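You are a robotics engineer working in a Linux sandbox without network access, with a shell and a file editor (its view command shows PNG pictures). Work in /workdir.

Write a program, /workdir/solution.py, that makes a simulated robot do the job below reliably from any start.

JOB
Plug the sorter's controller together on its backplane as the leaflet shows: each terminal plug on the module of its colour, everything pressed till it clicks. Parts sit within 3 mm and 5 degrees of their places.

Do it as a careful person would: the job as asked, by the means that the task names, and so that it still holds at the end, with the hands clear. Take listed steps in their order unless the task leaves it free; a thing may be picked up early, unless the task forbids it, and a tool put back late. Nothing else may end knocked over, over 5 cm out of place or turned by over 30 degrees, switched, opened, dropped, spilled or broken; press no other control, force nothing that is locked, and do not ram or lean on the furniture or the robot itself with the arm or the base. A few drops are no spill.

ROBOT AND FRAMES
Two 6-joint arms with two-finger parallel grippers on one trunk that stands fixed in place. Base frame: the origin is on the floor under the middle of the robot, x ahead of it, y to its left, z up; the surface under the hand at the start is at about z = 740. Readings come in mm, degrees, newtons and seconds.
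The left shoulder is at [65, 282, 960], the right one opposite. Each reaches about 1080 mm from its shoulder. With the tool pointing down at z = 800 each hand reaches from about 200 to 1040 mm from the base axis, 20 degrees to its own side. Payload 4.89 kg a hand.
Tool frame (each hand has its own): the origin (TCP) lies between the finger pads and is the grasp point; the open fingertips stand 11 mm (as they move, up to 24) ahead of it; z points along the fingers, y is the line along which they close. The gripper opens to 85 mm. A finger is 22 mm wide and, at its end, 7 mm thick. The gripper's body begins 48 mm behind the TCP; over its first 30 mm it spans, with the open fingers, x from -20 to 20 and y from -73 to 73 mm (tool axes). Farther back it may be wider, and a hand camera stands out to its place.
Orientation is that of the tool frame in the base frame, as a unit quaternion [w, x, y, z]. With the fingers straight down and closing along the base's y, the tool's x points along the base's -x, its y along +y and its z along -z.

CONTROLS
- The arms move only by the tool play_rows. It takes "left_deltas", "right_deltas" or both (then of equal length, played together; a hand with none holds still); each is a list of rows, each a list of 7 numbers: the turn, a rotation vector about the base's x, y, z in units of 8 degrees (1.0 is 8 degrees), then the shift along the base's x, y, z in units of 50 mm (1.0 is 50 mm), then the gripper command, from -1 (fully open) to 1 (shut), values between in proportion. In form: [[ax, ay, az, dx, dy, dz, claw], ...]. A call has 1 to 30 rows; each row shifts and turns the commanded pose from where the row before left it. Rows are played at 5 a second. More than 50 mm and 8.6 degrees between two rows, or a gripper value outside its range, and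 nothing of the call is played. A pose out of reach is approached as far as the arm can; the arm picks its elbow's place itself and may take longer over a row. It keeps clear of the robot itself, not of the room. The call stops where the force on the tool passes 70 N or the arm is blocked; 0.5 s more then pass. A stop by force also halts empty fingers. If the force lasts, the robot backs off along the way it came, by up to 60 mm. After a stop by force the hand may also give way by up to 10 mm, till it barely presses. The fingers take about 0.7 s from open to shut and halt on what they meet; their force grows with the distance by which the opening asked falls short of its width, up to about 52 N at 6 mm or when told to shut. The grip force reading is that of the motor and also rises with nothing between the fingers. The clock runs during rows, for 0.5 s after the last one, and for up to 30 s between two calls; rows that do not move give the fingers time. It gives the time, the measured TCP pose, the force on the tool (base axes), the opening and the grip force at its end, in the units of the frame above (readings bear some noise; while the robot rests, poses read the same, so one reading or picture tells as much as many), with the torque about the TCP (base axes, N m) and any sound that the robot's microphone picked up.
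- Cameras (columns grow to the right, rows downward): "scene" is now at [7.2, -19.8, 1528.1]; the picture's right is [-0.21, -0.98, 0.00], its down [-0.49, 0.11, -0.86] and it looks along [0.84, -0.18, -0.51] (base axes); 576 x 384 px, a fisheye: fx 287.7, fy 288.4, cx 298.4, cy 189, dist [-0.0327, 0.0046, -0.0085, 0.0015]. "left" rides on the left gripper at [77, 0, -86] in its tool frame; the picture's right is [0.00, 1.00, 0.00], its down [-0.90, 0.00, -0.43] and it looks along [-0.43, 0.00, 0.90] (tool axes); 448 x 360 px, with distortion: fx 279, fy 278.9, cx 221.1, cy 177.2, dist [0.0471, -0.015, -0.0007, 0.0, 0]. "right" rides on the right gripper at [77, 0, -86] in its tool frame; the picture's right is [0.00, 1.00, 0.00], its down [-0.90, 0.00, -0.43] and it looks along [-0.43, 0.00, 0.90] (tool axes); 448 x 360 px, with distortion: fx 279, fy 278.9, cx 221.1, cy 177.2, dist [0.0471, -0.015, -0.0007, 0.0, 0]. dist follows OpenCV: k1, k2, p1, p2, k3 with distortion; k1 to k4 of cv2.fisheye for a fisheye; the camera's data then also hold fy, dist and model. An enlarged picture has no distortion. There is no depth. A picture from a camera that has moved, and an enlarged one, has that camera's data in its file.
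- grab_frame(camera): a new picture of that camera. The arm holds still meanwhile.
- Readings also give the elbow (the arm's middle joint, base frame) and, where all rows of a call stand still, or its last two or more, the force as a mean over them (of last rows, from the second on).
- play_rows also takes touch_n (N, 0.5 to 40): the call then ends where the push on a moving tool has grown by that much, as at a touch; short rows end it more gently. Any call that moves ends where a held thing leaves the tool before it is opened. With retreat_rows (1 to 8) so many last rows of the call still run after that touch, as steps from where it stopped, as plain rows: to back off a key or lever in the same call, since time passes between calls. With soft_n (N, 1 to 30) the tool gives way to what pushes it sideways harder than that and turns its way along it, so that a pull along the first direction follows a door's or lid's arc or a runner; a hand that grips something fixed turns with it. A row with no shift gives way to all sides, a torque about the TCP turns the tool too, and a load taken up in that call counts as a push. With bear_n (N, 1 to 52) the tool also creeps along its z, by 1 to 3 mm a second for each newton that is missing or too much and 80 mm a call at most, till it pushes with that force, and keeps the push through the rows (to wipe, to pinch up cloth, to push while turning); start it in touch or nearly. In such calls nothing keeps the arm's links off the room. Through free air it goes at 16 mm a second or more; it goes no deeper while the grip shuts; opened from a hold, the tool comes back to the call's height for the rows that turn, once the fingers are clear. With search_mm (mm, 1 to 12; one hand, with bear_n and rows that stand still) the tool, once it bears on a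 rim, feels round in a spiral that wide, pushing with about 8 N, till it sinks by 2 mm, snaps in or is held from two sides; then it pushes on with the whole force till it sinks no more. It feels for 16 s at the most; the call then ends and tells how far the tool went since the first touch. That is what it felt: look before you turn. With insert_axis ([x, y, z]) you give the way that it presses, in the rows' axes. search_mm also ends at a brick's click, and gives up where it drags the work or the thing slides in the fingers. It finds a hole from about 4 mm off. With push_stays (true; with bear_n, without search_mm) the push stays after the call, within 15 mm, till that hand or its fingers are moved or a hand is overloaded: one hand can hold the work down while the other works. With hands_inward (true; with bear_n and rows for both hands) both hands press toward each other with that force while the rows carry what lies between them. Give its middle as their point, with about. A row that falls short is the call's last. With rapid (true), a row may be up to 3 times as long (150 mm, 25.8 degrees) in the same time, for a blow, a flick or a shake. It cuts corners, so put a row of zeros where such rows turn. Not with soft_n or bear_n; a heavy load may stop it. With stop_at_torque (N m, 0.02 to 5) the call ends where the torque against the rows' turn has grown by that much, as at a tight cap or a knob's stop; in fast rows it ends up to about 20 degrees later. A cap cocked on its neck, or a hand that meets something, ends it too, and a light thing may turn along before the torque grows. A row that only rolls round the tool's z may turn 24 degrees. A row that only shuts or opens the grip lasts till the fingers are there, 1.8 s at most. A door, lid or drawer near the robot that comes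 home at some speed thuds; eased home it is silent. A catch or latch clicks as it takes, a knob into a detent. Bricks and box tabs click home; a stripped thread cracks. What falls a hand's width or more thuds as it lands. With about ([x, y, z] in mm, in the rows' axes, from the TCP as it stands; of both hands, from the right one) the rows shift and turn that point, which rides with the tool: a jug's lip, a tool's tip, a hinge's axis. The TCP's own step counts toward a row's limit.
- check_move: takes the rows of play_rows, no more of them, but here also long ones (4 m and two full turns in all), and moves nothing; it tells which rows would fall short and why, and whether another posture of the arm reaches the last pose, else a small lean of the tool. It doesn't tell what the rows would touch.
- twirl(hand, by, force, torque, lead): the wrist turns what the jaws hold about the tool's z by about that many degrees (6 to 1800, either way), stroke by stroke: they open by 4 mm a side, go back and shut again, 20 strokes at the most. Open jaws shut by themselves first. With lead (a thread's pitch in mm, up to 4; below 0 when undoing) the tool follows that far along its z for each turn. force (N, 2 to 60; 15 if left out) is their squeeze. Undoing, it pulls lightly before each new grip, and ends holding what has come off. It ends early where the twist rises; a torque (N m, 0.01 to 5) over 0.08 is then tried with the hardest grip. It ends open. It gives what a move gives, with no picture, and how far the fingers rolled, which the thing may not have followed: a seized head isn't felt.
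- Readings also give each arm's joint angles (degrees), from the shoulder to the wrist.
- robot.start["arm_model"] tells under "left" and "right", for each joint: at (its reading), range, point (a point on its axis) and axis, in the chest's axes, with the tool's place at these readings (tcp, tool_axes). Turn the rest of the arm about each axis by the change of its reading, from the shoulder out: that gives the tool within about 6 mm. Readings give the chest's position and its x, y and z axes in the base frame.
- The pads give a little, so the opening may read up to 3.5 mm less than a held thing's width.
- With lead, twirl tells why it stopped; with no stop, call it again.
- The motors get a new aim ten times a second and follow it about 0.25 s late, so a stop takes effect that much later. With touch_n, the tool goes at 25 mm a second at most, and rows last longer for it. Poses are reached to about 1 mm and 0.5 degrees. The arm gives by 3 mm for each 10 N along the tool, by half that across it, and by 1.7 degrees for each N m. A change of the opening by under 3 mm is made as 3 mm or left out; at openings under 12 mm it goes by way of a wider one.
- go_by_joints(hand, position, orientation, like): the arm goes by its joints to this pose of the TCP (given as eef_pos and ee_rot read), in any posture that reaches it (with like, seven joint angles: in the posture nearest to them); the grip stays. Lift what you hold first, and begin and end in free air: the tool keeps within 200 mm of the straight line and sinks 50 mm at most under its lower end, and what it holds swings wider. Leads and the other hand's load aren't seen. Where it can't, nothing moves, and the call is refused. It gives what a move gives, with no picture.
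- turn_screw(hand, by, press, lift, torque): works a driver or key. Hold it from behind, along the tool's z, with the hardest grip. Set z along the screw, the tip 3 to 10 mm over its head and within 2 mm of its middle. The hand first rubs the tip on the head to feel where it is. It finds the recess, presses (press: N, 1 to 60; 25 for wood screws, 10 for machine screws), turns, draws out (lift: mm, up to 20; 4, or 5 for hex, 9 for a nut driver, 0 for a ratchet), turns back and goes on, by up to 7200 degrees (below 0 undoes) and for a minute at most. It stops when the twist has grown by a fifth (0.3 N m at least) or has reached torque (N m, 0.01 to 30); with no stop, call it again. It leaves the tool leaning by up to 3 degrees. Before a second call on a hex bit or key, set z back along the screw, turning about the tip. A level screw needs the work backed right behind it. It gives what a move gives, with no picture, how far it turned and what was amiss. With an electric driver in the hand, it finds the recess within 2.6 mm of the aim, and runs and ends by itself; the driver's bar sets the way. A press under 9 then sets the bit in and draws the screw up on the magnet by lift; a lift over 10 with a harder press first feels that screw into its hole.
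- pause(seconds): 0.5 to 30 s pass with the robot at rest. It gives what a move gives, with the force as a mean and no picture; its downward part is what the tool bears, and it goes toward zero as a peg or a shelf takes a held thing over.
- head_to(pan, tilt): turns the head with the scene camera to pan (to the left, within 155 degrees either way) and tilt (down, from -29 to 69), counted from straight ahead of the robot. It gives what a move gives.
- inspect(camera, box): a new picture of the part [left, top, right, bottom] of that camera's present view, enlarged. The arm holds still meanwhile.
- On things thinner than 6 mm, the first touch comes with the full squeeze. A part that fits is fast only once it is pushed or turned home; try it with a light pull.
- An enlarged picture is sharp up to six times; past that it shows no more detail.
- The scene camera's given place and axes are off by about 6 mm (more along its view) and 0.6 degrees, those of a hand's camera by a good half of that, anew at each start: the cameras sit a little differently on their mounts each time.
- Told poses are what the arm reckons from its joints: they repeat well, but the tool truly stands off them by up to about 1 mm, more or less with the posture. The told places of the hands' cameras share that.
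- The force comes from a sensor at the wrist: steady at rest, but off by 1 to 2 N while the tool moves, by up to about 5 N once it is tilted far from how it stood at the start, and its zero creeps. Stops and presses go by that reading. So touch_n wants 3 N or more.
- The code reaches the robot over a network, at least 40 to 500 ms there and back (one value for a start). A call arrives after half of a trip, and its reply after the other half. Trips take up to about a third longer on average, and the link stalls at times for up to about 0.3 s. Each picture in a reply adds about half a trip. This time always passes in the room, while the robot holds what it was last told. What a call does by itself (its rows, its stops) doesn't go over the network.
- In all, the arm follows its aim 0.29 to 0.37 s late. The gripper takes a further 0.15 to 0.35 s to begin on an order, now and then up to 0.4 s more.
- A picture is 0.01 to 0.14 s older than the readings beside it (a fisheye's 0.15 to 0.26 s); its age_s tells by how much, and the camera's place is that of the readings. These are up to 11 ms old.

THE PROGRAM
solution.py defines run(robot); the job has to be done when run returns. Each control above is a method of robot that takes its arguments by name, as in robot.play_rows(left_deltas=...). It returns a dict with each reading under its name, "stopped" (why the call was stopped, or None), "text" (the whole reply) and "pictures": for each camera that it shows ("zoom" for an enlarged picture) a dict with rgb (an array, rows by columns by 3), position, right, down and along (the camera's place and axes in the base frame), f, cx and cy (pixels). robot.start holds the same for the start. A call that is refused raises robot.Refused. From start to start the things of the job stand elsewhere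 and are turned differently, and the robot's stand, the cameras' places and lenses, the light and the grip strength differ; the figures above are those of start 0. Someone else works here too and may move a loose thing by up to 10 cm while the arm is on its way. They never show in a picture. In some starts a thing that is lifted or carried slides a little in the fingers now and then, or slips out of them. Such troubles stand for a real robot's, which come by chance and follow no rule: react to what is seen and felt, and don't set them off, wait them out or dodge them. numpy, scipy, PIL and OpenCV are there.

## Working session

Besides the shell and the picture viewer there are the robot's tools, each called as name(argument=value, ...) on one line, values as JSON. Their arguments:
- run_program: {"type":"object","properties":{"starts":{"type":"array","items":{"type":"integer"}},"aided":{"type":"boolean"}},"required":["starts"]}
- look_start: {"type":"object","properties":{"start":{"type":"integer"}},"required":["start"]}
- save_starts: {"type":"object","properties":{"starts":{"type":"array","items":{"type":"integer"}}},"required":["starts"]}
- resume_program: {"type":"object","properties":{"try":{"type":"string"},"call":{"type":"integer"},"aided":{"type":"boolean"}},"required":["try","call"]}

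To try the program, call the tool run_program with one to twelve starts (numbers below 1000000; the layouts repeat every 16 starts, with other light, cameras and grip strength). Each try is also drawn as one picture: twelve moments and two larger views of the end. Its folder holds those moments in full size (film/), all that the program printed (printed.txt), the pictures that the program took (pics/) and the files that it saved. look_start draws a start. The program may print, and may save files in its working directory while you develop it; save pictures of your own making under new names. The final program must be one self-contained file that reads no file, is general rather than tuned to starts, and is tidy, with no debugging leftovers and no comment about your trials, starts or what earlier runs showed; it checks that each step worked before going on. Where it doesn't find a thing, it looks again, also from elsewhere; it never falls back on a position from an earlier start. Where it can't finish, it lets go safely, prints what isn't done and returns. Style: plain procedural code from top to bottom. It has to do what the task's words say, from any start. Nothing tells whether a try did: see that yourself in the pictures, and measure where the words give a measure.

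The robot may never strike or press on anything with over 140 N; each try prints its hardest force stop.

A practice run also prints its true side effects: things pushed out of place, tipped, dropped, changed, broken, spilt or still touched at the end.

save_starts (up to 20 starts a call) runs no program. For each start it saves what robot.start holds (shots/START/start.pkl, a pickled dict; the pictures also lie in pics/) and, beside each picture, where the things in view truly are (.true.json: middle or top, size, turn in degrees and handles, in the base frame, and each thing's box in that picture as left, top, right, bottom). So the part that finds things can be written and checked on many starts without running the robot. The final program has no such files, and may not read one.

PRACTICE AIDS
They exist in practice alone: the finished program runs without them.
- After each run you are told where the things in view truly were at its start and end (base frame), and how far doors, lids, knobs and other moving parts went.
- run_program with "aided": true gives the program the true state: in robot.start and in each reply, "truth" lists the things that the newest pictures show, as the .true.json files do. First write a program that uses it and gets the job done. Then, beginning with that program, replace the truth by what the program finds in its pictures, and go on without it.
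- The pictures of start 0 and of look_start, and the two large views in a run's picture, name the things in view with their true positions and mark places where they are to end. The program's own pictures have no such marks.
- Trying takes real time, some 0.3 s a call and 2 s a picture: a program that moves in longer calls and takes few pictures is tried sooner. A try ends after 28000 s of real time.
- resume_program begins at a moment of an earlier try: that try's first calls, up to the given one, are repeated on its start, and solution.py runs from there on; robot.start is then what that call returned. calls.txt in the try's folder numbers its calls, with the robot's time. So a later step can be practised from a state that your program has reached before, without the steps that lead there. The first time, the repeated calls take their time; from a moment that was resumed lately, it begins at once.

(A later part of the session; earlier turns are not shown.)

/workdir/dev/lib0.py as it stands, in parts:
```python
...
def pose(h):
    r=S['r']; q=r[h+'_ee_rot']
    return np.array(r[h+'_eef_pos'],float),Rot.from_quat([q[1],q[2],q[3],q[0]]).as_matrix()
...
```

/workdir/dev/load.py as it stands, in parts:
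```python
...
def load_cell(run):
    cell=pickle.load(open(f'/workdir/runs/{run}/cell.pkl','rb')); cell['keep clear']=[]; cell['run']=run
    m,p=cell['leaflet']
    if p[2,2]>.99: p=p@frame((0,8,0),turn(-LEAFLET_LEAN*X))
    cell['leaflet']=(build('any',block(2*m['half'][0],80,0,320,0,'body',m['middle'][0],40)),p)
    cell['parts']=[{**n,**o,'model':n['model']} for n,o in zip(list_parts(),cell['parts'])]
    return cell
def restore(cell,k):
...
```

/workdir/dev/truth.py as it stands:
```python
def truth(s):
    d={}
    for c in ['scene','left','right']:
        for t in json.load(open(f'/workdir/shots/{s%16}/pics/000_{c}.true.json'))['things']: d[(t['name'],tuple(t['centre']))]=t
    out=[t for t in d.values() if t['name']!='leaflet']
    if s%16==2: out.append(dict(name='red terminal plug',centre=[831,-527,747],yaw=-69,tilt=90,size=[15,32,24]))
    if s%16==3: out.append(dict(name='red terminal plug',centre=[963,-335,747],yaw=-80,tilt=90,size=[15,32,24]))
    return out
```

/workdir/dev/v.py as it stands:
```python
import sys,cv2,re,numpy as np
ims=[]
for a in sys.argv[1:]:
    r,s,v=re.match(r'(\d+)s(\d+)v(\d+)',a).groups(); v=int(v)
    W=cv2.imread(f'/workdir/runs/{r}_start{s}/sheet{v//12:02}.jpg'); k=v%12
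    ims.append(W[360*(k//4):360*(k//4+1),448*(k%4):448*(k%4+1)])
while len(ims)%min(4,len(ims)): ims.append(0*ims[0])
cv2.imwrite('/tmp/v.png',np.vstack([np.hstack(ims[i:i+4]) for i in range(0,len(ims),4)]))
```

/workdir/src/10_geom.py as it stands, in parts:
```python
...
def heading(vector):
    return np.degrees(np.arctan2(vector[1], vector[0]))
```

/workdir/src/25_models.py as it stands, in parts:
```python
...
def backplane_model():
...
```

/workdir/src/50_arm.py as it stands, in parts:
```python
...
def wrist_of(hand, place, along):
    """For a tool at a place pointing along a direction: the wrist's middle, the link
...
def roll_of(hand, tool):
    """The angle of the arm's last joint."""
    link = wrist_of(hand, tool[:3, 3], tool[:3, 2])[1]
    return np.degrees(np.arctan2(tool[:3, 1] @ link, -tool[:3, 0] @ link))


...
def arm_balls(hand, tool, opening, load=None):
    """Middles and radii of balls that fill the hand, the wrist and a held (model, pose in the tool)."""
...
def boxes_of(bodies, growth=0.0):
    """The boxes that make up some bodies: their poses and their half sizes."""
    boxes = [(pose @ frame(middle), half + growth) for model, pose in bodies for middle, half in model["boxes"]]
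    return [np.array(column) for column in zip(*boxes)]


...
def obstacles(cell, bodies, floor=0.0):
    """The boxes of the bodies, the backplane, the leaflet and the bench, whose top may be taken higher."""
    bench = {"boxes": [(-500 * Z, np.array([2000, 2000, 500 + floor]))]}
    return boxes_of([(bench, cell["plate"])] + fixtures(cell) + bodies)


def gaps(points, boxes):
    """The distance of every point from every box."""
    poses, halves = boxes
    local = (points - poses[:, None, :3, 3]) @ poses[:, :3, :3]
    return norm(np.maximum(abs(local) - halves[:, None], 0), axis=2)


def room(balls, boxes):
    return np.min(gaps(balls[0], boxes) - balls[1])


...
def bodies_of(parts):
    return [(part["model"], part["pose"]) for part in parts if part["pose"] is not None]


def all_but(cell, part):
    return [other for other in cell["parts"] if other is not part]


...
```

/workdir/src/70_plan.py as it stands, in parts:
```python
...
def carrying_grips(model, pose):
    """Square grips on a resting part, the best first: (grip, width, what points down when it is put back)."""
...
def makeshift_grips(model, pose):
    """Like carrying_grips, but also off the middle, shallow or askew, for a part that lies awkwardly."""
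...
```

run_program(starts=[102,105,107,108,109,111,98,99,100,103,104,106])

```text
start 102: the program ran to its end; ended at 1784 s after 747 calls; force stops 0; side effects: none; picture: runs/014_start102/film.png
truly, at the start (base frame, mm): grey power module middle [653.0, 42.0, 765.0], turned -174.0 degrees; teal processor module middle [835.0, -514.0, 763.0], turned 110.0 degrees; blue input module middle [961.0, -265.0, 755.0], turned -162.0 degrees; red output module middle [949.0, -445.0, 755.0], turned -14.0 degrees; green analogue module middle [791.0, 202.0, 755.0], turned 102.0 degrees; yellow safety module middle [745.0, 344.0, 755.0], turned 130.0 degrees; black bus end module middle [929.0, 257.0, 750.0], turned -153.0 degrees; grey terminal plug middle [620.0, -243.0, 747.0], turned 148.0 degrees; blue terminal plug middle [747.0, -223.0, 747.0], turned 60.0 degrees; red terminal plug middle [690.0, -395.0, 747.0], turned -41.0 degrees; green terminal plug middle [838.0, -345.0, 747.0], turned -100.0 degrees; yellow terminal plug middle [846.0, -283.0, 747.0], turned 5.0 degrees; orange relay middle [961.0, 149.0, 751.0], turned -119.0 degrees; white timer relay middle [721.0, 89.0, 751.0], turned -96.0 degrees; orange relay middle [854.0, 415.0, 751.0], turned 86.0 degrees; orange relay middle [988.0, 44.0, 751.0], turned -163.0 degrees
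truly, at the end (base frame, mm): grey power module middle [892.0, 48.0, 791.0], turned -89.0 degrees; teal processor module middle [892.0, -2.0, 787.0], turned -90.0 degrees; blue input module middle [892.0, -41.0, 791.0], turned -90.0 degrees; red output module middle [892.0, -73.0, 791.0], turned -90.0 degrees; green analogue module middle [892.0, -104.0, 791.0], turned -90.0 degrees; yellow safety module middle [892.0, -136.0, 791.0], turned -89.0 degrees; black bus end module middle [892.0, -162.0, 787.0], turned -90.0 degrees; blue terminal plug middle [899.0, -40.0, 829.0], turned -90.0 degrees; red terminal plug middle [899.0, -72.0, 828.0], turned -90.0 degrees; green terminal plug middle [899.0, -103.0, 828.0], turned -90.0 degrees; yellow terminal plug middle [899.0, -136.0, 828.0], turned -90.0 degrees; orange relay middle [806.0, -76.0, 784.0], turned -90.0 degrees; white timer relay middle [806.0, -24.0, 784.0], turned -90.0 degrees; orange relay middle [806.0, -128.0, 784.0], turned -90.0 degrees; orange relay middle [806.0, 28.0, 784.0], turned -90.0 degrees
All parts are fitted and have clicked home.
2 troubles

start 105: the program ran to its end; ended at 1956 s after 753 calls; force stops 0; side effects: none; picture: runs/014_start105/film.png
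truly, at the start (base frame, mm): grey power module middle [853.0, 243.0, 765.0], turned 26.0 degrees; teal processor module middle [812.0, -204.0, 763.0], turned -2.0 degrees; blue input module middle [934.0, -342.0, 755.0], turned 78.0 degrees; red output module middle [670.0, 41.0, 755.0], turned -75.0 degrees; green analogue module middle [844.0, 387.0, 755.0], turned -17.0 degrees; yellow safety module middle [736.0, 130.0, 755.0], turned 85.0 degrees; black bus end module middle [635.0, 148.0, 750.0], turned -57.0 degrees; grey terminal plug middle [725.0, -42.0, 747.0], turned 40.0 degrees; blue terminal plug middle [790.0, -430.0, 747.0], turned 125.0 degrees; red terminal plug middle [857.0, -350.0, 747.0], turned 19.0 degrees; green terminal plug middle [996.0, -135.0, 747.0], turned 127.0 degrees; yellow terminal plug middle [725.0, -280.0, 747.0], turned 109.0 degrees; orange relay middle [702.0, 253.0, 751.0], turned 59.0 degrees; white timer relay middle [1065.0, 455.0, 751.0], turned 173.0 degrees; orange relay middle [996.0, 114.0, 751.0], turned -6.0 degrees; orange relay middle [754.0, 341.0, 751.0], turned 167.0 degrees
truly, at the end (base frame, mm): grey power module middle [892.0, 98.0, 790.0], turned -90.0 degrees; teal processor module middle [892.0, 48.0, 787.0], turned -90.0 degrees; blue input module middle [892.0, 9.0, 791.0], turned -90.0 degrees; red output module middle [892.0, -23.0, 791.0], turned -90.0 degrees; green analogue module middle [892.0, -55.0, 791.0], turned -90.0 degrees; yellow safety module middle [892.0, -86.0, 791.0], turned -90.0 degrees; black bus end module middle [892.0, -113.0, 787.0], turned -90.0 degrees; blue terminal plug middle [899.0, 9.0, 828.0], turned -90.0 degrees; red terminal plug middle [899.0, -23.0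, 828.0], turned -90.0 degrees; green terminal plug middle [899.0, -55.0, 828.0], turned -90.0 degrees; yellow terminal plug middle [899.0, -86.0, 828.0], turned -90.0 degrees; orange relay middle [806.0, -26.0, 784.0], turned -90.0 degrees; white timer relay middle [806.0, 26.0, 784.0], turned -90.0 degrees; orange relay middle [806.0, -78.0, 784.0], turned -90.0 degrees; orange relay middle [806.0, 78.0, 784.0], turned -90.0 degrees
All parts are fitted and have clicked home.
1 troubles

start 107: the program ran to its end; ended at 1808 s after 697 calls; force stops 0; side effects: none; picture: runs/014_start107/film.png
truly, at the start (base frame, mm): grey power module middle [813.0, 191.0, 765.0], turned -2.0 degrees; teal processor module middle [992.0, -189.0, 763.0], turned -152.0 degrees; blue input module middle [752.0, -501.0, 755.0], turned 130.0 degrees; red output module middle [883.0, -435.0, 755.0], turned 141.0 degrees; green analogue module middle [877.0, 334.0, 755.0], turned -7.0 degrees; yellow safety module middle [888.0, 448.0, 755.0], turned 71.0 degrees; black bus end module middle [753.0, 379.0, 750.0], turned 97.0 degrees; grey terminal plug middle [735.0, -143.0, 747.0], turned 26.0 degrees; blue terminal plug middle [1002.0, -277.0, 747.0], turned -171.0 degrees; red terminal plug middle [801.0, -336.0, 747.0], turned -20.0 degrees; green terminal plug middle [817.0, -231.0, 747.0], turned -51.0 degrees; yellow terminal plug middle [617.0, -364.0, 747.0], turned 85.0 degrees; orange relay middle [720.0, 72.0, 751.0], turned -91.0 degrees; white timer relay middle [695.0, -45.0, 751.0], turned 167.0 degrees; orange relay middle [740.0, 292.0, 751.0], turned -69.0 degrees; orange relay middle [968.0, 446.0, 751.0], turned -136.0 degrees
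truly, at the end (base frame, mm): grey power module middle [892.0, 98.0, 790.0], turned -90.0 degrees; teal processor module middle [892.0, 48.0, 787.0], turned -90.0 degrees; blue input module middle [892.0, 8.0, 791.0], turned -90.0 degrees; red output module middle [892.0, -23.0, 791.0], turned -90.0 degrees; green analogue module middle [892.0, -55.0, 791.0], turned -90.0 degrees; yellow safety module middle [892.0, -86.0, 791.0], turned -90.0 degrees; black bus end module middle [892.0, -113.0, 787.0], turned -90.0 degrees; red terminal plug middle [899.0, -23.0, 828.0], turned -90.0 degrees; green terminal plug middle [899.0, -54.0, 828.0], turned -90.0 degrees; yellow terminal plug middle [899.0, -86.0, 828.0], turned -90.0 degrees; orange relay middle [806.0, 78.0, 784.0], turned -90.0 degrees; white timer relay middle [806.0, 26.0, 784.0], turned -90.0 degrees; orange relay middle [806.0, -26.0, 784.0], turned -91.0 degrees; orange relay middle [806.0, -78.0, 784.0], turned -90.0 degrees
All parts are fitted and have clicked home.
1 troubles

start 108: the program ran to its end; ended at 1768 s after 663 calls; force stops 0; side effects: none; picture: runs/014_start108/film.png
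truly, at the start (base frame, mm): grey power module middle [1034.0, 321.0, 765.0], turned -138.0 degrees; teal processor module middle [848.0, -483.0, 763.0], turned -12.0 degrees; blue input module middle [873.0, -374.0, 755.0], turned 41.0 degrees; red output module middle [681.0, -310.0, 755.0], turned -69.0 degrees; green analogue module middle [876.0, 198.0, 755.0], turned 13.0 degrees; yellow safety module middle [921.0, 287.0, 755.0], turned 80.0 degrees; black bus end module middle [807.0, 336.0, 750.0], turned -145.0 degrees; grey terminal plug middle [624.0, -404.0, 747.0], turned 2.0 degrees; blue terminal plug middle [795.0, -176.0, 747.0], turned 59.0 degrees; red terminal plug middle [781.0, -519.0, 747.0], turned -167.0 degrees; green terminal plug middle [930.0, -452.0, 747.0], turned 26.0 degrees; yellow terminal plug middle [747.0, 15.0, 747.0], turned 65.0 degrees; orange relay middle [849.0, 486.0, 751.0], turned 33.0 degrees; white timer relay middle [915.0, 437.0, 751.0], turned -17.0 degrees; orange relay middle [685.0, 159.0, 751.0], turned 31.0 degrees; orange relay middle [647.0, 278.0, 751.0], turned 150.0 degrees
truly, at the end (base frame, mm): grey power module middle [892.0, 98.0, 790.0], turned -90.0 degrees; teal processor module middle [892.0, 48.0, 787.0], turned -90.0 degrees; blue input module middle [892.0, 9.0, 791.0], turned -90.0 degrees; red output module middle [892.0, -23.0, 791.0], turned -90.0 degrees; green analogue module middle [892.0, -55.0, 791.0], turned -90.0 degrees; yellow safety module middle [892.0, -86.0, 791.0], turned -90.0 degrees; black bus end module middle [892.0, -113.0, 787.0], turned -90.0 degrees; red terminal plug middle [899.0, -23.0, 828.0], turned -90.0 degrees; green terminal plug middle [899.0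, -54.0, 828.0], turned -90.0 degrees; yellow terminal plug middle [899.0, -86.0, 828.0], turned -90.0 degrees; orange relay middle [806.0, -78.0, 784.0], turned -90.0 degrees; white timer relay middle [806.0, 26.0, 784.0], turned -90.0 degrees; orange relay middle [806.0, -26.0, 784.0], turned -90.0 degrees; orange relay middle [806.0, 78.0, 784.0], turned -90.0 degrees
All parts are fitted and have clicked home.
0 troubles

start 109: the program ran to its end; ended at 1269 s after 463 calls; force stops 0; side effects: none; picture: runs/014_start109/film.png
truly, at the start (base frame, mm): grey power module middle [875.0, 196.0, 765.0], turned 149.0 degrees; teal processor module middle [751.0, -308.0, 763.0], turned -99.0 degrees; blue input module middle [737.0, -578.0, 755.0], turned -54.0 degrees; red output module middle [724.0, -419.0, 755.0], turned -168.0 degrees; green analogue module middle [997.0, 375.0, 755.0], turned -9.0 degrees; yellow safety module middle [742.0, 73.0, 755.0], turned -80.0 degrees; black bus end module middle [1025.0, 220.0, 750.0], turned -166.0 degrees; grey terminal plug middle [871.0, -587.0, 747.0], turned 67.0 degrees; blue terminal plug middle [840.0, -530.0, 747.0], turned -57.0 degrees; red terminal plug middle [726.0, -152.0, 747.0], turned -158.0 degrees; green terminal plug middle [691.0, -57.0, 747.0], turned -1.0 degrees; yellow terminal plug middle [866.0, -340.0, 747.0], turned -23.0 degrees; orange relay middle [783.0, 147.0, 751.0], turned -21.0 degrees; white timer relay middle [859.0, 67.0, 751.0], turned -169.0 degrees; orange relay middle [603.0, 123.0, 751.0], turned -4.0 degrees; orange relay middle [822.0, 289.0, 751.0], turned 173.0 degrees
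truly, at the end (base frame, mm): grey power module middle [892.0, -2.0, 791.0], turned -90.0 degrees; teal processor module middle [892.0, -52.0, 787.0], turned -90.0 degrees; blue input module middle [892.0, -92.0, 791.0], turned -90.0 degrees; red output module middle [892.0, -123.0, 791.0], turned -90.0 degrees; green analogue module middle [892.0, -155.0, 791.0], turned -90.0 degrees; yellow safety module middle [892.0, -186.0, 791.0], turned -90.0 degrees; black bus end module middle [1117.0, 199.0, 750.0], turned -150.0 degrees; grey terminal plug middle [871.0, -587.0, 747.0], turned 67.0 degrees; blue terminal plug middle [840.0, -530.0, 747.0], turned -57.0 degrees; red terminal plug middle [726.0, -152.0, 747.0], turned -158.0 degrees; green terminal plug middle [691.0, -57.0, 747.0], turned -1.0 degrees; yellow terminal plug middle [866.0, -340.0, 747.0], turned -23.0 degrees; orange relay middle [783.0, 147.0, 751.0], turned -21.0 degrees; white timer relay middle [859.0, 67.0, 751.0], turned -169.0 degrees; orange relay middle [603.0, 123.0, 751.0], turned -4.0 degrees; orange relay middle [822.0, 289.0, 751.0], turned 173.0 degrees
Stopped: black module: no hand gets a grip on it
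Not fitted: black module, grey plug, blue plug, red plug, green plug, yellow plug, orange relay, white relay, orange relay, orange relay
7 troubles

start 111: the program ran to its end; ended at 2104 s after 891 calls; force stops 0; side effects: none; picture: runs/014_start111/film.png
truly, at the start (base frame, mm): grey power module middle [830.0, 449.0, 765.0], turned -23.0 degrees; teal processor module middle [888.0, -439.0, 763.0], turned 106.0 degrees; blue input module middle [891.0, -265.0, 755.0], turned 43.0 degrees; red output module middle [636.0, -247.0, 755.0], turned 156.0 degrees; green analogue module middle [973.0, 243.0, 755.0], turned -20.0 degrees; yellow safety module middle [995.0, 133.0, 755.0], turned -56.0 degrees; black bus end module middle [619.0, 131.0, 750.0], turned -174.0 degrees; grey terminal plug middle [663.0, -42.0, 747.0], turned -77.0 degrees; blue terminal plug middle [982.0, -326.0, 747.0], turned 28.0 degrees; red terminal plug middle [795.0, -171.0, 747.0], turned -123.0 degrees; green terminal plug middle [695.0, -147.0, 747.0], turned -117.0 degrees; yellow terminal plug middle [801.0, -327.0, 747.0], turned -180.0 degrees; orange relay middle [876.0, 338.0, 751.0], turned -132.0 degrees; white timer relay middle [986.0, 50.0, 751.0], turned -131.0 degrees; orange relay middle [829.0, 208.0, 751.0], turned -41.0 degrees; orange relay middle [726.0, 97.0, 751.0], turned -2.0 degrees
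truly, at the end (base frame, mm): grey power module middle [892.0, 98.0, 790.0], turned -90.0 degrees; teal processor module middle [892.0, 48.0, 787.0], turned -90.0 degrees; blue input module middle [892.0, 9.0, 791.0], turned -90.0 degrees; red output module middle [892.0, -23.0, 791.0], turned -90.0 degrees; green analogue module middle [892.0, -55.0, 791.0], turned -90.0 degrees; yellow safety module middle [892.0, -86.0, 791.0], turned -90.0 degrees; black bus end module middle [892.0, -113.0, 787.0], turned -90.0 degrees; grey terminal plug middle [899.0, 98.0, 828.0], turned -90.0 degrees; blue terminal plug middle [899.0, 10.0, 828.0], turned -90.0 degrees; red terminal plug middle [899.0, -23.0, 828.0], turned -90.0 degrees; green terminal plug middle [899.0, -54.0, 828.0], turned -90.0 degrees; yellow terminal plug middle [899.0, -86.0, 828.0], turned -90.0 degrees; orange relay middle [806.0, -78.0, 784.0], turned -90.0 degrees; white timer relay middle [806.0, 26.0, 784.0], turned -90.0 degrees; orange relay middle [806.0, 78.0, 784.0], turned -90.0 degrees; orange relay middle [806.0, -26.0, 784.0], turned -90.0 degrees
All parts are fitted and have clicked home.
3 troubles

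start 98: the program ran to its end; ended at 1796 s after 686 calls; force stops 0; side effects: none; picture: runs/014_start98/film.png
truly, at the start (base frame, mm): grey power module middle [831.0, 158.0, 765.0], turned -10.0 degrees; teal processor module middle [715.0, -130.0, 763.0], turned 34.0 degrees; blue input module middle [917.0, -382.0, 755.0], turned 72.0 degrees; red output module middle [726.0, -316.0, 755.0], turned -56.0 degrees; green analogue module middle [1062.0, 311.0, 755.0], turned 24.0 degrees; yellow safety module middle [775.0, 376.0, 755.0], turned 29.0 degrees; black bus end module middle [821.0, 430.0, 750.0], turned -108.0 degrees; grey terminal plug middle [826.0, -314.0, 747.0], turned -65.0 degrees; blue terminal plug middle [632.0, -383.0, 747.0], turned 111.0 degrees; red terminal plug middle [831.0, -527.0, 747.0], turned -69.0 degrees; green terminal plug middle [819.0, -245.0, 747.0], turned -96.0 degrees; yellow terminal plug middle [728.0, -405.0, 747.0], turned 157.0 degrees; orange relay middle [589.0, 70.0, 751.0], turned 175.0 degrees; white timer relay middle [692.0, -36.0, 751.0], turned -57.0 degrees; orange relay middle [861.0, 309.0, 751.0], turned 154.0 degrees; orange relay middle [936.0, 141.0, 751.0], turned -119.0 degrees
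truly, at the end (base frame, mm): grey power module middle [892.0, 48.0, 791.0], turned -90.0 degrees; teal processor module middle [892.0, -2.0, 787.0], turned -90.0 degrees; blue input module middle [892.0, -41.0, 791.0], turned -90.0 degrees; red output module middle [892.0, -73.0, 791.0], turned -90.0 degrees; green analogue module middle [892.0, -105.0, 791.0], turned -90.0 degrees; yellow safety module middle [892.0, -136.0, 791.0], turned -90.0 degrees; black bus end module middle [892.0, -162.0, 787.0], turned -90.0 degrees; blue terminal plug middle [899.0, -41.0, 828.0], turned -90.0 degrees; red terminal plug middle [899.0, -73.0, 828.0], turned -90.0 degrees; green terminal plug middle [899.0, -105.0, 828.0], turned -90.0 degrees; yellow terminal plug middle [899.0, -136.0, 828.0], turned -90.0 degrees; orange relay middle [806.0, -76.0, 784.0], turned -90.0 degrees; white timer relay middle [806.0, -24.0, 784.0], turned -90.0 degrees; orange relay middle [806.0, 28.0, 784.0], turned -90.0 degrees; orange relay middle [806.0, -128.0, 784.0], turned -90.0 degrees
All parts are fitted and have clicked home.
0 troubles

start 99: the program ran to its end; ended at 1928 s after 769 calls; force stops 0; side effects: none; picture: runs/014_start99/film.png
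truly, at the start (base frame, mm): grey power module middle [788.0, 306.0, 765.0], turned -102.0 degrees; teal processor module middle [739.0, -161.0, 763.0], turned 67.0 degrees; blue input module middle [732.0, -375.0, 755.0], turned 28.0 degrees; red output module middle [678.0, 106.0, 755.0], turned 122.0 degrees; green analogue module middle [969.0, 283.0, 755.0], turned 49.0 degrees; yellow safety module middle [891.0, 587.0, 755.0], turned 19.0 degrees; black bus end module middle [950.0, 439.0, 750.0], turned -148.0 degrees; grey terminal plug middle [857.0, -72.0, 747.0], turned 99.0 degrees; blue terminal plug middle [756.0, -82.0, 747.0], turned 169.0 degrees; red terminal plug middle [963.0, -335.0, 747.0], turned -80.0 degrees; green terminal plug middle [820.0, -150.0, 747.0], turned 155.0 degrees; yellow terminal plug middle [1012.0, -147.0, 747.0], turned 114.0 degrees; orange relay middle [740.0, 537.0, 751.0], turned 33.0 degrees; white timer relay middle [994.0, 18.0, 751.0], turned 137.0 degrees; orange relay middle [871.0, 288.0, 751.0], turned -174.0 degrees; orange relay middle [662.0, 275.0, 751.0], turned -121.0 degrees
truly, at the end (base frame, mm): grey power module middle [892.0, 198.0, 790.0], turned -90.0 degrees; teal processor module middle [892.0, 148.0, 787.0], turned -90.0 degrees; blue input module middle [892.0, 108.0, 791.0], turned -90.0 degrees; red output module middle [892.0, 77.0, 791.0], turned -90.0 degrees; green analogue module middle [892.0, 45.0, 791.0], turned -90.0 degrees; yellow safety module middle [892.0, 14.0, 791.0], turned -90.0 degrees; black bus end module middle [892.0, -13.0, 787.0], turned -90.0 degrees; orange relay middle [806.0, 178.0, 784.0], turned -90.0 degrees; white timer relay middle [806.0,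 126.0, 784.0], turned -90.0 degrees; orange relay middle [806.0, 22.0, 784.0], turned -90.0 degrees; orange relay middle [806.0, 74.0, 784.0], turned -90.0 degrees
All parts are fitted and have clicked home.
1 troubles

start 100: the program ran to its end; ended at 1990 s after 685 calls; force stops 0; side effects: none; picture: runs/014_start100/film.png
truly, at the start (base frame, mm): grey power module middle [980.0, 134.0, 765.0], turned 116.0 degrees; teal processor module middle [981.0, -308.0, 763.0], turned 68.0 degrees; blue input module middle [788.0, -572.0, 755.0], turned -176.0 degrees; red output module middle [711.0, 43.0, 755.0], turned 135.0 degrees; green analogue module middle [605.0, 196.0, 755.0], turned -47.0 degrees; yellow safety module middle [885.0, 270.0, 755.0], turned 91.0 degrees; black bus end module middle [818.0, 118.0, 750.0], turned -99.0 degrees; green terminal plug middle [742.0, -282.0, 747.0], turned 131.0 degrees; yellow terminal plug middle [850.0, -269.0, 747.0], turned 173.0 degrees; orange relay middle [695.0, 135.0, 751.0], turned -64.0 degrees; white timer relay middle [725.0, -217.0, 751.0], turned -12.0 degrees; orange relay middle [898.0, 118.0, 751.0], turned 162.0 degrees; orange relay middle [777.0, 240.0, 751.0], turned 119.0 degrees
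truly, at the end (base frame, mm): grey power module middle [892.0, -2.0, 790.0], turned -90.0 degrees; teal processor module middle [892.0, -52.0, 787.0], turned -90.0 degrees; blue input module middle [892.0, -92.0, 791.0], turned -90.0 degrees; red output module middle [892.0, -123.0, 791.0], turned -91.0 degrees; green analogue module middle [892.0, -155.0, 791.0], turned -90.0 degrees; yellow safety module middle [892.0, -186.0, 791.0], turned -90.0 degrees; black bus end module middle [892.0, -213.0, 787.0], turned -90.0 degrees; grey terminal plug middle [899.0, -2.0, 828.0], turned -90.0 degrees; blue terminal plug middle [899.0, -91.0, 828.0], turned -90.0 degrees; red terminal plug middle [899.0, -123.0, 828.0], turned -90.0 degrees; green terminal plug middle [899.0, -155.0, 828.0], turned -90.0 degrees; yellow terminal plug middle [899.0, -186.0, 828.0], turned -90.0 degrees; orange relay middle [806.0, -22.0, 784.0], turned -90.0 degrees; white timer relay middle [806.0, -74.0, 784.0], turned -91.0 degrees; orange relay middle [806.0, -178.0, 784.0], turned -90.0 degrees; orange relay middle [806.0, -126.0, 784.0], turned -90.0 degrees
All parts are fitted and have clicked home.
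1 troubles

start 103: the program ran to its end; ended at 1652 s after 701 calls; force stops 0; side effects: none; picture: runs/014_start103/film.png
truly, at the start (base frame, mm): grey power module middle [862.0, 257.0, 765.0], turned -123.0 degrees; teal processor module middle [982.0, -201.0, 763.0], turned 174.0 degrees; blue input module middle [851.0, -382.0, 755.0], turned 154.0 degrees; red output module middle [738.0, -261.0, 755.0], turned -175.0 degrees; green analogue module middle [890.0, 141.0, 755.0], turned -139.0 degrees; yellow safety module middle [718.0, 318.0, 755.0], turned -6.0 degrees; black bus end module middle [1089.0, 199.0, 750.0], turned -27.0 degrees; grey terminal plug middle [888.0, -253.0, 747.0], turned -14.0 degrees; blue terminal plug middle [822.0, -265.0, 747.0], turned -44.0 degrees; red terminal plug middle [711.0, -384.0, 747.0], turned 164.0 degrees; green terminal plug middle [704.0, -19.0, 747.0], turned -14.0 degrees; yellow terminal plug middle [950.0, -301.0, 747.0], turned -152.0 degrees; orange relay middle [771.0, 140.0, 751.0], turned -62.0 degrees; white timer relay middle [697.0, 129.0, 751.0], turned 120.0 degrees; orange relay middle [986.0, 307.0, 751.0], turned 43.0 degrees; orange relay middle [707.0, 64.0, 751.0], turned 141.0 degrees
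truly, at the end (base frame, mm): grey power module middle [892.0, 48.0, 791.0], turned -90.0 degrees; teal processor module middle [892.0, -2.0, 787.0], turned -90.0 degrees; blue input module middle [892.0, -41.0, 791.0], turned -90.0 degrees; red output module middle [892.0, -73.0, 791.0], turned -90.0 degrees; green analogue module middle [892.0, -104.0, 791.0], turned -90.0 degrees; yellow safety module middle [892.0, -136.0, 791.0], turned -90.0 degrees; black bus end module middle [892.0, -163.0, 787.0], turned -90.0 degrees; grey terminal plug middle [899.0, 48.0, 828.0], turned -91.0 degrees; blue terminal plug middle [899.0, -41.0, 828.0], turned -90.0 degrees; red terminal plug middle [899.0, -73.0, 828.0], turned -90.0 degrees; green terminal plug middle [899.0, -104.0, 828.0], turned -90.0 degrees; yellow terminal plug middle [899.0, -136.0, 828.0], turned -90.0 degrees; orange relay middle [806.0, -76.0, 784.0], turned -90.0 degrees; white timer relay middle [806.0, -24.0, 784.0], turned -90.0 degrees; orange relay middle [806.0, -128.0, 784.0], turned -90.0 degrees; orange relay middle [806.0, 28.0, 784.0], turned -90.0 degrees
All parts are fitted and have clicked home.
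1 troubles

start 104: the program ran to its end; ended at 1992 s after 806 calls; force stops 0; side effects: none; picture: runs/014_start104/film.png
truly, at the start (base frame, mm): grey power module middle [946.0, 484.0, 765.0], turned 67.0 degrees; teal processor module middle [1014.0, -91.0, 763.0], turned 169.0 degrees; blue input module middle [772.0, -116.0, 755.0], turned 53.0 degrees; red output module middle [726.0, -292.0, 755.0], turned -153.0 degrees; green analogue module middle [978.0, 346.0, 755.0], turned -157.0 degrees; yellow safety module middle [860.0, 339.0, 755.0], turned 164.0 degrees; black bus end module middle [665.0, 118.0, 750.0], turned 176.0 degrees; grey terminal plug middle [860.0, -88.0, 747.0], turned 148.0 degrees; blue terminal plug middle [823.0, -238.0, 747.0], turned 179.0 degrees; red terminal plug middle [1030.0, -225.0, 747.0], turned 7.0 degrees; green terminal plug middle [831.0, -407.0, 747.0], turned 99.0 degrees; yellow terminal plug middle [733.0, 119.0, 747.0], turned -9.0 degrees; orange relay middle [817.0, 540.0, 751.0], turned -11.0 degrees; white timer relay middle [636.0, 201.0, 751.0], turned -88.0 degrees; orange relay middle [715.0, 240.0, 751.0], turned -83.0 degrees
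truly, at the end (base frame, mm): grey power module middle [892.0, 198.0, 790.0], turned -90.0 degrees; teal processor module middle [892.0, 148.0, 787.0], turned -90.0 degrees; blue input module middle [892.0, 108.0, 791.0], turned -90.0 degrees; red output module middle [892.0, 77.0, 791.0], turned -90.0 degrees; green analogue module middle [892.0, 45.0, 791.0], turned -90.0 degrees; yellow safety module middle [892.0, 14.0, 791.0], turned -90.0 degrees; black bus end module middle [892.0, -13.0, 787.0], turned -90.0 degrees; grey terminal plug middle [899.0, 198.0, 828.0], turned -90.0 degrees; yellow terminal plug middle [899.0, 13.0, 828.0], turned -90.0 degrees; orange relay middle [806.0, 74.0, 784.0], turned -90.0 degrees; white timer relay middle [806.0, 126.0, 784.0], turned -90.0 degrees; orange relay middle [806.0, 178.0, 784.0], turned -90.0 degrees; orange relay middle [806.0, 22.0, 784.0], turned -90.0 degrees
All parts are fitted and have clicked home.
3 troubles

start 106: the program ran to its end; ended at 1741 s after 739 calls; force stops 0; side effects: none; picture: runs/014_start106/film.png
truly, at the start (base frame, mm): grey power module middle [737.0, 386.0, 765.0], turned 8.0 degrees; teal processor module middle [830.0, -338.0, 763.0], turned -149.0 degrees; blue input module middle [640.0, -244.0, 755.0], turned 86.0 degrees; red output module middle [969.0, -368.0, 755.0], turned -111.0 degrees; green analogue module middle [850.0, 265.0, 755.0], turned 9.0 degrees; yellow safety module middle [951.0, 363.0, 755.0], turned -108.0 degrees; black bus end module middle [646.0, 173.0, 750.0], turned 116.0 degrees; grey terminal plug middle [815.0, -552.0, 747.0], turned 163.0 degrees; blue terminal plug middle [742.0, 43.0, 747.0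], turned -166.0 degrees; red terminal plug middle [765.0, -421.0, 747.0], turned 140.0 degrees; green terminal plug middle [992.0, -258.0, 747.0], turned -170.0 degrees; yellow terminal plug middle [1074.0, -439.0, 747.0], turned -64.0 degrees; orange relay middle [749.0, 164.0, 751.0], turned 132.0 degrees; white timer relay middle [671.0, -120.0, 751.0], turned -106.0 degrees; orange relay middle [975.0, 92.0, 751.0], turned -65.0 degrees; orange relay middle [770.0, 236.0, 751.0], turned 179.0 degrees
truly, at the end (base frame, mm): grey power module middle [892.0, -2.0, 791.0], turned -90.0 degrees; teal processor module middle [892.0, -52.0, 787.0], turned -90.0 degrees; blue input module middle [892.0, -91.0, 791.0], turned -90.0 degrees; red output module middle [892.0, -123.0, 791.0], turned -90.0 degrees; green analogue module middle [892.0, -155.0, 791.0], turned -90.0 degrees; yellow safety module middle [892.0, -186.0, 791.0], turned -90.0 degrees; black bus end module middle [892.0, -212.0, 787.0], turned -90.0 degrees; grey terminal plug middle [899.0, -2.0, 828.0], turned -90.0 degrees; blue terminal plug middle [899.0, -90.0, 829.0], turned -90.0 degrees; red terminal plug middle [899.0, -123.0, 828.0], turned -90.0 degrees; green terminal plug middle [899.0, -155.0, 828.0], turned -90.0 degrees; yellow terminal plug middle [899.0, -186.0, 828.0], turned -90.0 degrees; orange relay middle [806.0, -22.0, 784.0], turned -90.0 degrees; white timer relay middle [806.0, -74.0, 784.0], turned -90.0 degrees; orange relay middle [806.0, -178.0, 784.0], turned -90.0 degrees; orange relay middle [806.0, -126.0, 784.0], turned -90.0 degrees
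All parts are fitted and have clicked home.
1 troubles
```

```bash
cd /workdir; grep -E "TROUBLE" runs/014*/dbg.txt | sed 's/runs.014_start//; s/.dbg.txt:TROUBLE//' | cut -c1-100; python3 dev/stats.py 014; grep -B12 -m1 "TROUBLE black module no hand" runs/014_start109/dbg.txt | cut -c1-150; grep leaflet runs/014_start109/dbg.txt
```

```text
100 grey module it is no longer where it was t 179.2
102 teal module it is no longer where it was t 240.5
102 orange relay the held thing left the tool t 1614.1
103 orange relay the held thing left the tool t 1492.3
104 teal module the held thing left the tool t 244.8
104 grey plug the held thing left the tool t 1012.9
104 orange relay the held thing left the tool t 1770.8
105 black module it is no longer where it was t 933.1
106 yellow module it is no longer where it was t 549.3
107 grey module it is no longer where it was t 111.2
109 black module it is no longer where it was t 740.3
109 black module no hand gets a grip on it t 809.8
109 black module no hand gets a grip on it t 896.2
109 black module no hand gets a grip on it t 981.5
109 black module no hand gets a grip on it t 1067.9
109 black module no hand gets a grip on it t 1153.3
109 black module no hand gets a grip on it t 1239.1
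111 grey module the held thing left the tool t 182.8
111 teal module the held thing left the tool t 435.8
111 blue module the held thing left the tool t 683.3
99 green plug it did not come along t 1239.6
examine 431 [0.66 0.76 0.82 0.86 0.93] 0.66 014s111v88 grey plug; 0.68 014s107v109 white relay; 0.71 014s103v103 white relay; 0.74 014s100v40 green module
take 445 [0.01 0.69 0.76 0.83 0.97] 0.01 014s105v64 black module; 0.05 014s107v1 grey module; 0.06 014s109v46 black module; 0.09 014s100v4 grey module
hold 430 [0.5  0.56 0.65 0.7  0.95] 0.5 014s105v74 black module; 0.5 014s111v24 teal module; 0.51 014s108v56 black module; 0.52 014s111v17 grey module
-slide 430 [-9.6 -3.  -0.8 -0.5  0. ] -9.6 014s99v53 black module; -9.1 014s102v56 black module; -8.9 014s106v56 black module; -8.7 014s104v53 black module
-twist 430 [-7.2  -2.75 -0.4  -0.2   0.  ] -7.2 014s100v18 teal module; -6.7 014s111v97 blue plug; -6.4 014s106v9 teal module; -6.2 014s100v81 green plug
plate 182 [0.44 0.53 0.61 0.66 0.81] 0.44 014s102 grey plug; 0.44 014s106 orange relay; 0.47 014s102 orange relay; 0.49 014s111 orange relay
-touch module 83 [-8.4  -7.8  -7.35 -7.   -6.  ] -8.4 014s111 black module; -8.0 014s106 black module; -7.9 014s102 grey module; -7.8 014s100 teal module
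-lateral 182 [-1.1 -0.8 -0.6 -0.4  0. ] -1.1 014s107 blue module; -1.0 014s109 yellow module; -1.0 014s99 green module; -0.9 014s102 grey module
end 182 [-1.2  -0.49  0.    0.2   1.6 ] -1.2 014s109 teal module; -0.7 014s104 teal module; -0.7 014s98 green plug; -0.6 014s105 green module
-force module 83 [-42. -42. -42. -32. -32.] -42.0 014s100 blue module; -42.0 014s100 grey module; -42.0 014s100 teal module; -42.0 014s102 blue module
-off 182 [-1.4 -0.9 -0.6 -0.4  0. ] -1.4 014s111 black module; -1.3 014s111 blue plug; -1.2 014s106 grey plug; -1.2 014s98 black module
-touch plug 55 [-7.8  -7.53 -7.   -6.6  -5.  ] -7.8 014s102 blue plug; -7.6 014s104 blue plug; -7.6 014s106 blue plug; -7.5 014s111 yellow plug
-force plug 55 [-42. -42. -42. -42. -32.] -42.0 014s100 blue plug; -42.0 014s100 green plug; -42.0 014s100 grey plug; -42.0 014s102 blue plug
-touch relay 44 [-8.2  -7.46 -6.72 -6.5  -5.4 ] -8.2 014s111 white relay; -7.6 014s108 orange relay; -7.5 014s98 white relay; -7.2 014s106 orange relay
-force relay 44 [-50. -50. -42. -42. -32.] -50.0 014s100 orange relay; -50.0 014s104 orange relay; -50.0 014s108 orange relay; -50.0 014s111 orange relay
  press 22 [-0.4 -0.6 -1.9] [-1.5 -2.  13.1] [-0.1, 0.04, 0.04]
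   sound: snap t 710.5
  press 32 [-0.2 -0.6 -6.2] [-2.2 -2.1 19.1] [-0.14, 0.25, 0.02]
  end [-0.3  0.1 -0. ] [-0.6, 0.4, 0.7] True
  view 44 home 0.76 [-0.1 -0.4  0.1]
  view 45 examine 0.89 0.89 [(1060, 0.89, 0), (1061, 0.88, 0), (1145, 0.76, 180), (1173, 0.88, 180)]
 move black module left lean 45 skew 0 [1025.  220.  750.] [692. 250. 740.] t 730.2
  track black module 0.06 [0.7 0.4]
  view 46 take
TROUBLE black module it is no longer where it was t 740.3
  votes [(0.407, array([1114.,  202.,  758.]))]
  view 47 study 0.85 0.81 [(7257, 0.81, 0), (7257, 0.81, 0), (7258, 0.81, 0), (7258, 0.81, 0), (7259, 0.81, 0)] [1114.  202.  758.]
TROUBLE black module no hand gets a grip on it t 809.8
leaflet [ -0.11 108.92] -245.0 180.0
leaflet [ -0.12 107.21] -245.0 180.0
```

View /workdir/runs/014_start109/film.png

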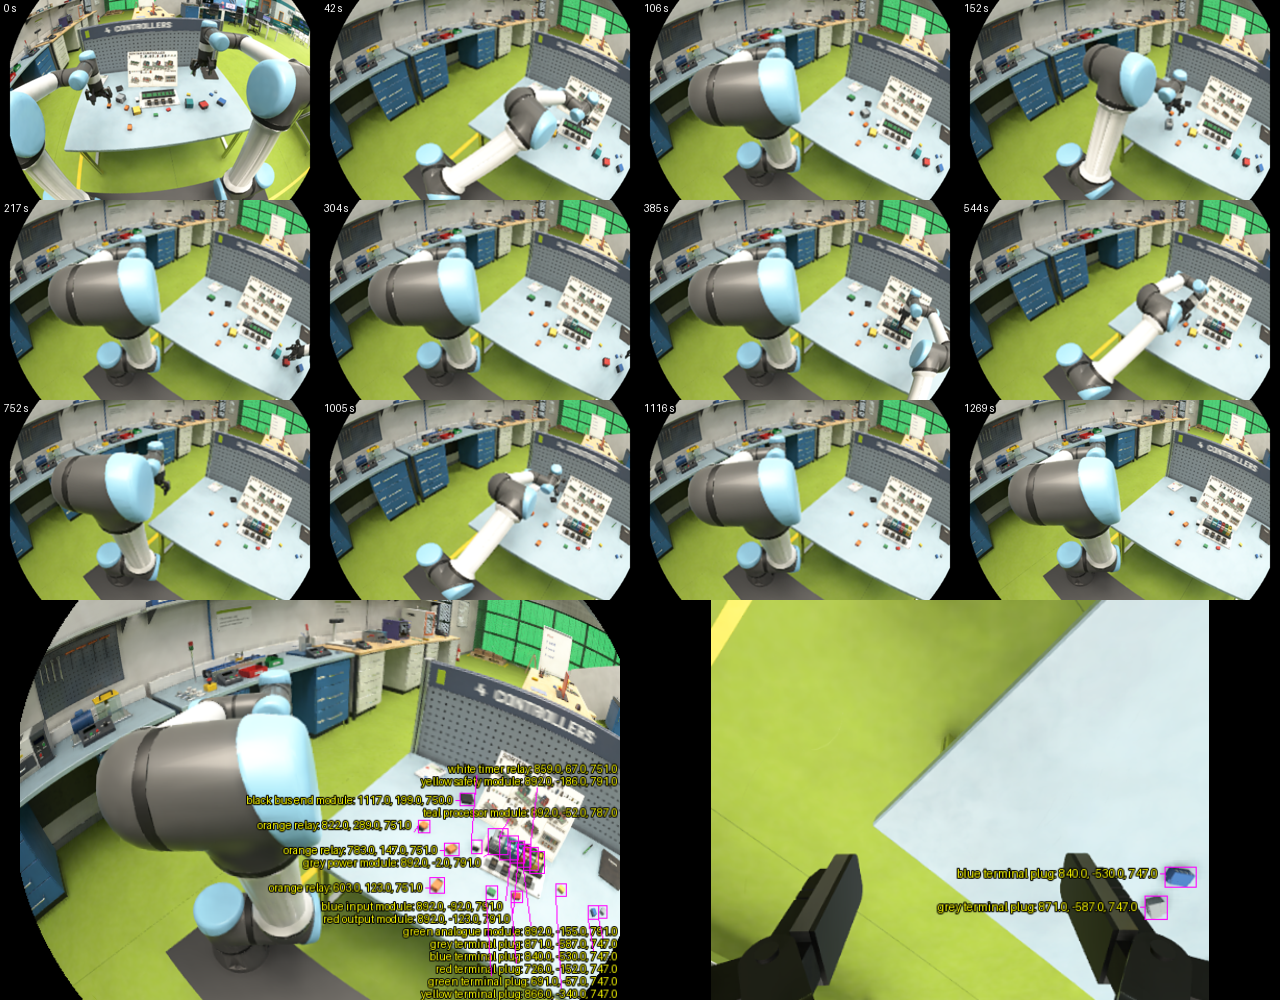

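```bash
cd /workdir; python3 dev/v.py 014s109v45 014s109v46 014s109v47 014s109v49 014s99v53 014s102v56 014s106v56 014s104v53; grep -B4 -A3 "view 53 hold" runs/014_start99/dbg.txt | cut -c1-150; grep -B4 -A3 "view 56 hold" runs/014_start102/dbg.txt | cut -c1-150; grep -B6 -A4 "TROUBLE" runs/014_start99/dbg.txt | cut -c1-150; cat dev/t5.py; cat dev/kin.py | head -60
```

```text
 move black module left lean 45 skew 0 [949. 438. 750.] [842. 425. 740.] t 732.7
  track black module 0.74 [0.2 0. ]
  view 52 take
  gripped 57.9 58.4 59.3 t 750.2
  view 53 hold 0.66 [ 0.17  0.07 -9.56] [ 0.02 -1.28  0.01] 12 0.64
  put [-0.1  0.5 -8.4] [-1.2, -2.1, 1.8]
  view 54 examine 0.84 0.82 [(808, 0.82, 0), (809, 0.82, 0), (872, 0.63, 180), (905, 0.69, 180)]
 move black module left lean 20 skew 0 [843. 425. 769.] None t 773.1
 move black module left lean 45 skew 0 [928. 257. 750.] [741. 225. 740.] t 802.3
  track black module 0.77 [0.5 0.1]
  view 55 take
  gripped 58.1 58.4 60.4 t 819.1
  view 56 hold 0.66 [ 0.22 -0.03 -9.14] [ 0.07 -1.06  0.02] 12 0.63
  put [-0.2  0.3 -7.6] [1.1, 1.9, -2.0]
  view 57 examine 0.84 0.78 [(877, 0.78, 0), (878, 0.78, 0), (1105, 0.59, 180), (1192, 0.64, 180)]
 move black module right lean 10 skew 0 [741. 225. 769.] None t 843.0
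  end [ 0.6  0.4 -0.3] [-1.9, 1.3, 5.9] True
  view 84 home 0.78 [ 0.6 -0.2  0.1]
  view 85 examine 0.9 0.94 [(1352, 0.94, 0), (1352, 0.95, 0), (1423, 0.84, 180), (1709, 0.6, 90)]
 move green plug right lean 0 skew 0 [ 821. -150.  748.] [ 810. -140.  748.] t 1226.3
  track green plug 0.96 [0.4 0. ]
  view 86 take
TROUBLE green plug it did not come along t 1239.6
  votes [(0.621, array([ 909., -166.,  754.]))]
  view 87 study 0.85 0.84 [(5698, 0.84, 0), (5700, 0.84, 0), (5700, 0.84, 0), (5701, 0.84, 0), (5701, 0.84, 0)] [ 909. -166.  754.]
 move green plug right lean 0 skew 0 [ 910. -164.  748.] [ 835. -140.  748.] t 1294.5
  track green plug 0.96 [0.4 0. ]
exec(open('/workdir/dev/load.py').read())
def desc(m,pose):
    h,g,w,pl=m; t=pose@g
    sk=np.degrees(np.arccos(min(1,abs(g[:3,1]).max())))
    return f"{h[0]} lean {np.degrees(np.arccos(-t[2,2])):.0f} cam{'^' if t[2,0]>0 else 'v'} roll {roll_of(h,t):.0f} st {wrist_of(h,t[:3,3],t[:3,2])[3]:.0f} w{w:.0f}"+(f' SKEW{sk:.0f}' if sk>1 else '')+('' if pl is None else f' -> {pl[:2,3].round()}')
if __name__=='__main__':
  for run in sys.argv[1:]:
    cell=load_cell(run); print('START',run)
    for n,p in enumerate(cell['parts']):
        if not p['seated'] and gets_shut_in(cell,n):
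            t0=time.time(); m=plan_move(cell,p,1); print(' fetch',p['name'],middle_of(p)[:2].round(),desc(m,p['pose']) if m else 'NO PLAN',round(time.time()-t0,1))
            if m: p['pose']=m[3]
    for p in cell['parts']:
        if p['seated']: continue
        out=[]; t0=time.time(); c=middle_of(p)[:2].round()
        for i in range(5):
            m=plan_move(cell,p)
            if m is None: out.append('NO PLAN'); break
            out.append(desc(m,p['pose']))
            if m[3] is None: out.append('home '+desc(m,p['home'])+f' x{m[1][0,0]:.0f}'); break
            p['pose']=m[3]
        p['pose']=p['home']; p['seated']=True
        if len(out)>4 or 'NO PLAN' in out or 'SKEW' in str(out): print(p['name'],c,' | '.join(out),round(time.time()-t0,1))
SIDE={'left':1,'right':-1}
def ik(h,p,R):
    s=SIDE[h]; z=R[:,2]
    W=np.array(p,float)-242*z-[60,420*s,960]
    r=np.hypot(W[0],W[1]); phi=np.arctan2(W[1],W[0])+s*np.arcsin(134/r)
    er=np.array([np.cos(phi),np.sin(phi),0]); el=np.array([-er[1],er[0],0])
    a=np.cross(z,el); a/=np.linalg.norm(a)
    V=W-100*a; u,v=V@er,V[2]; d=np.hypot(u,v)
    c=(d*d-425**2-392**2)/(2*425*392)
    if c>1: return None,d
    q4=np.arccos(c); q2=np.arctan2(u,v)-np.arctan2(392*np.sin(q4),425+392*c)
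    q5=q2+q4-np.arctan2(a@er,a[2])+np.pi/2
    q6=np.arccos(z@el)
    q7=s*np.arctan2(R[:,1]@a,-R[:,0]@a)
    return np.degrees([-s*phi,q2,0,q4,q5,q6,q7]),d
```

View /tmp/v.png

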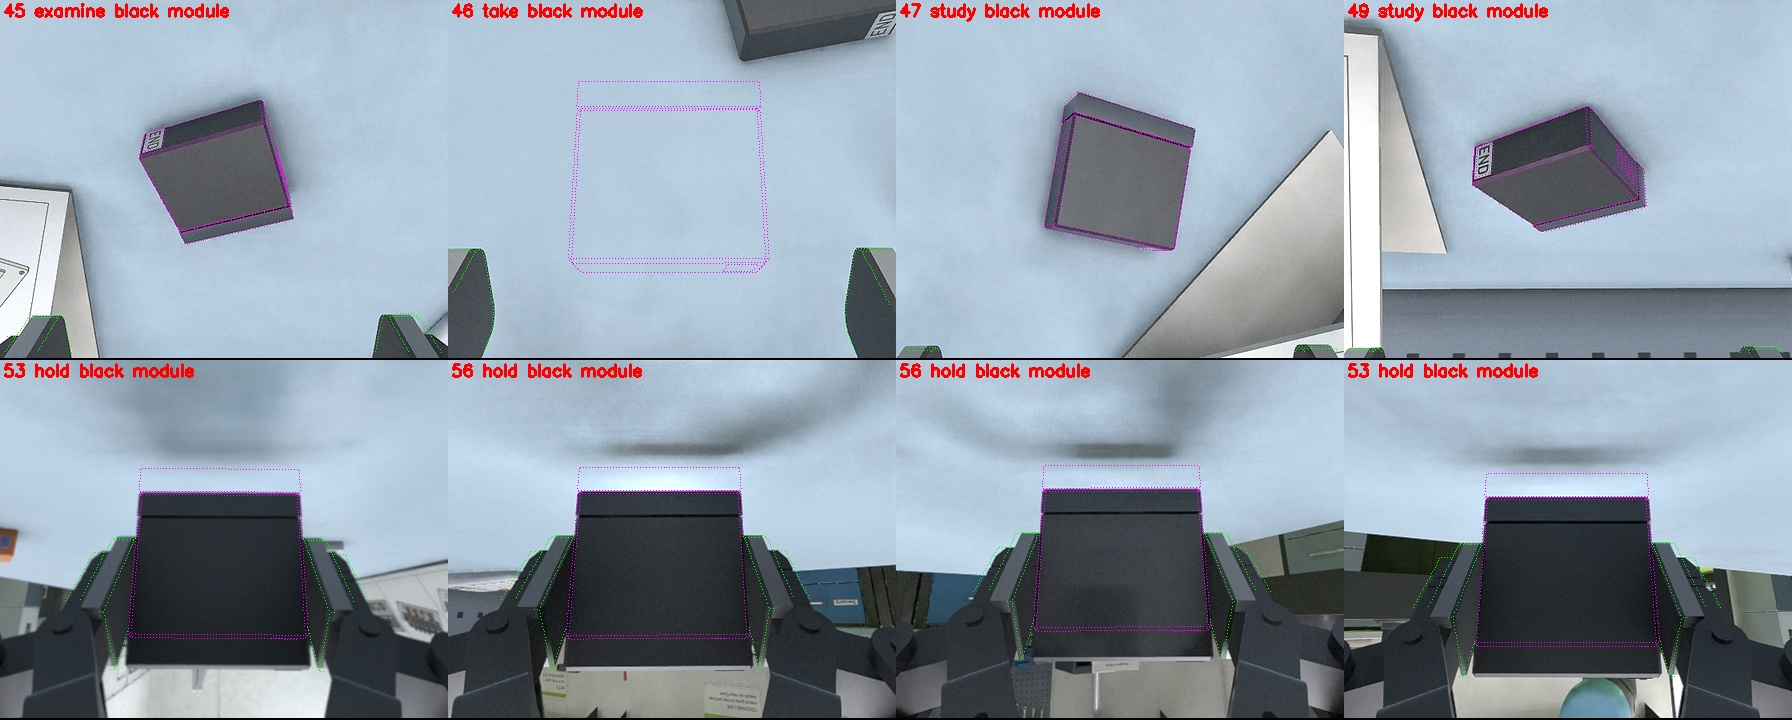

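```bash
cd /workdir; python3 - <<'E'
exec(open('/workdir/dev/load.py').read())
cell=load_cell('014_start109')
k=[k for k in cell['kept'] if k['tag']=='noplan'][0]
part,_,_=restore(cell,k); m=part['model']; pose=part['pose']
print(pose.round(2))
boxes=obstacles(cell,bodies_of(all_but(cell,part))); own=boxes_of([(m,pose)])
for name,G in (('carry',list(carrying_grips(m,pose))),('make',makeshift_grips(m,pose))):
    rows=[]
    for g,w,d in G:
        t=pose@g; st=wrist_of('left',t[:3,3],t[:3,2])[3]
        if st<830:
            b=arm_balls('left',t,min(w+5,85)); gp=gaps(b[0],boxes)-b[1]
            rows.append((round(st),round(np.degrees(np.arccos(-t[2,2]))),round(heading(t[:3,2])),round(roll_of('left',t)),round(w),gp.min().round(1),np.unravel_index(gp.argmin(),gp.shape),room(b,own).round(1)))
    print(name,len(G),len(rows),len(b[1]),len(boxes[0]))
    for r in sorted(rows,key=lambda r:-min(r[5],r[7]))[:10]: print(*r)
    print()
    for r in sorted([r for r in rows if r[0]<815],key=lambda r:-min(r[5],r[7]))[:10]: print(*r)
print(len(backplane_model()['boxes']))
import pickle
s=pickle.load(open('/workdir/shots/0/start.pkl','rb')); print(s['arm_model']['left'])
E
```

```text
[[   0.     -0.49   -0.87 1142.07]
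 [   0.      0.87   -0.49  213.32]
 [   1.     -0.      0.    750.09]
 [   0.      0.      0.      1.  ]]Traceback (most recent call last):
  File "<stdin>", line 14, in <module>
NameError: name 'b' is not defined
```

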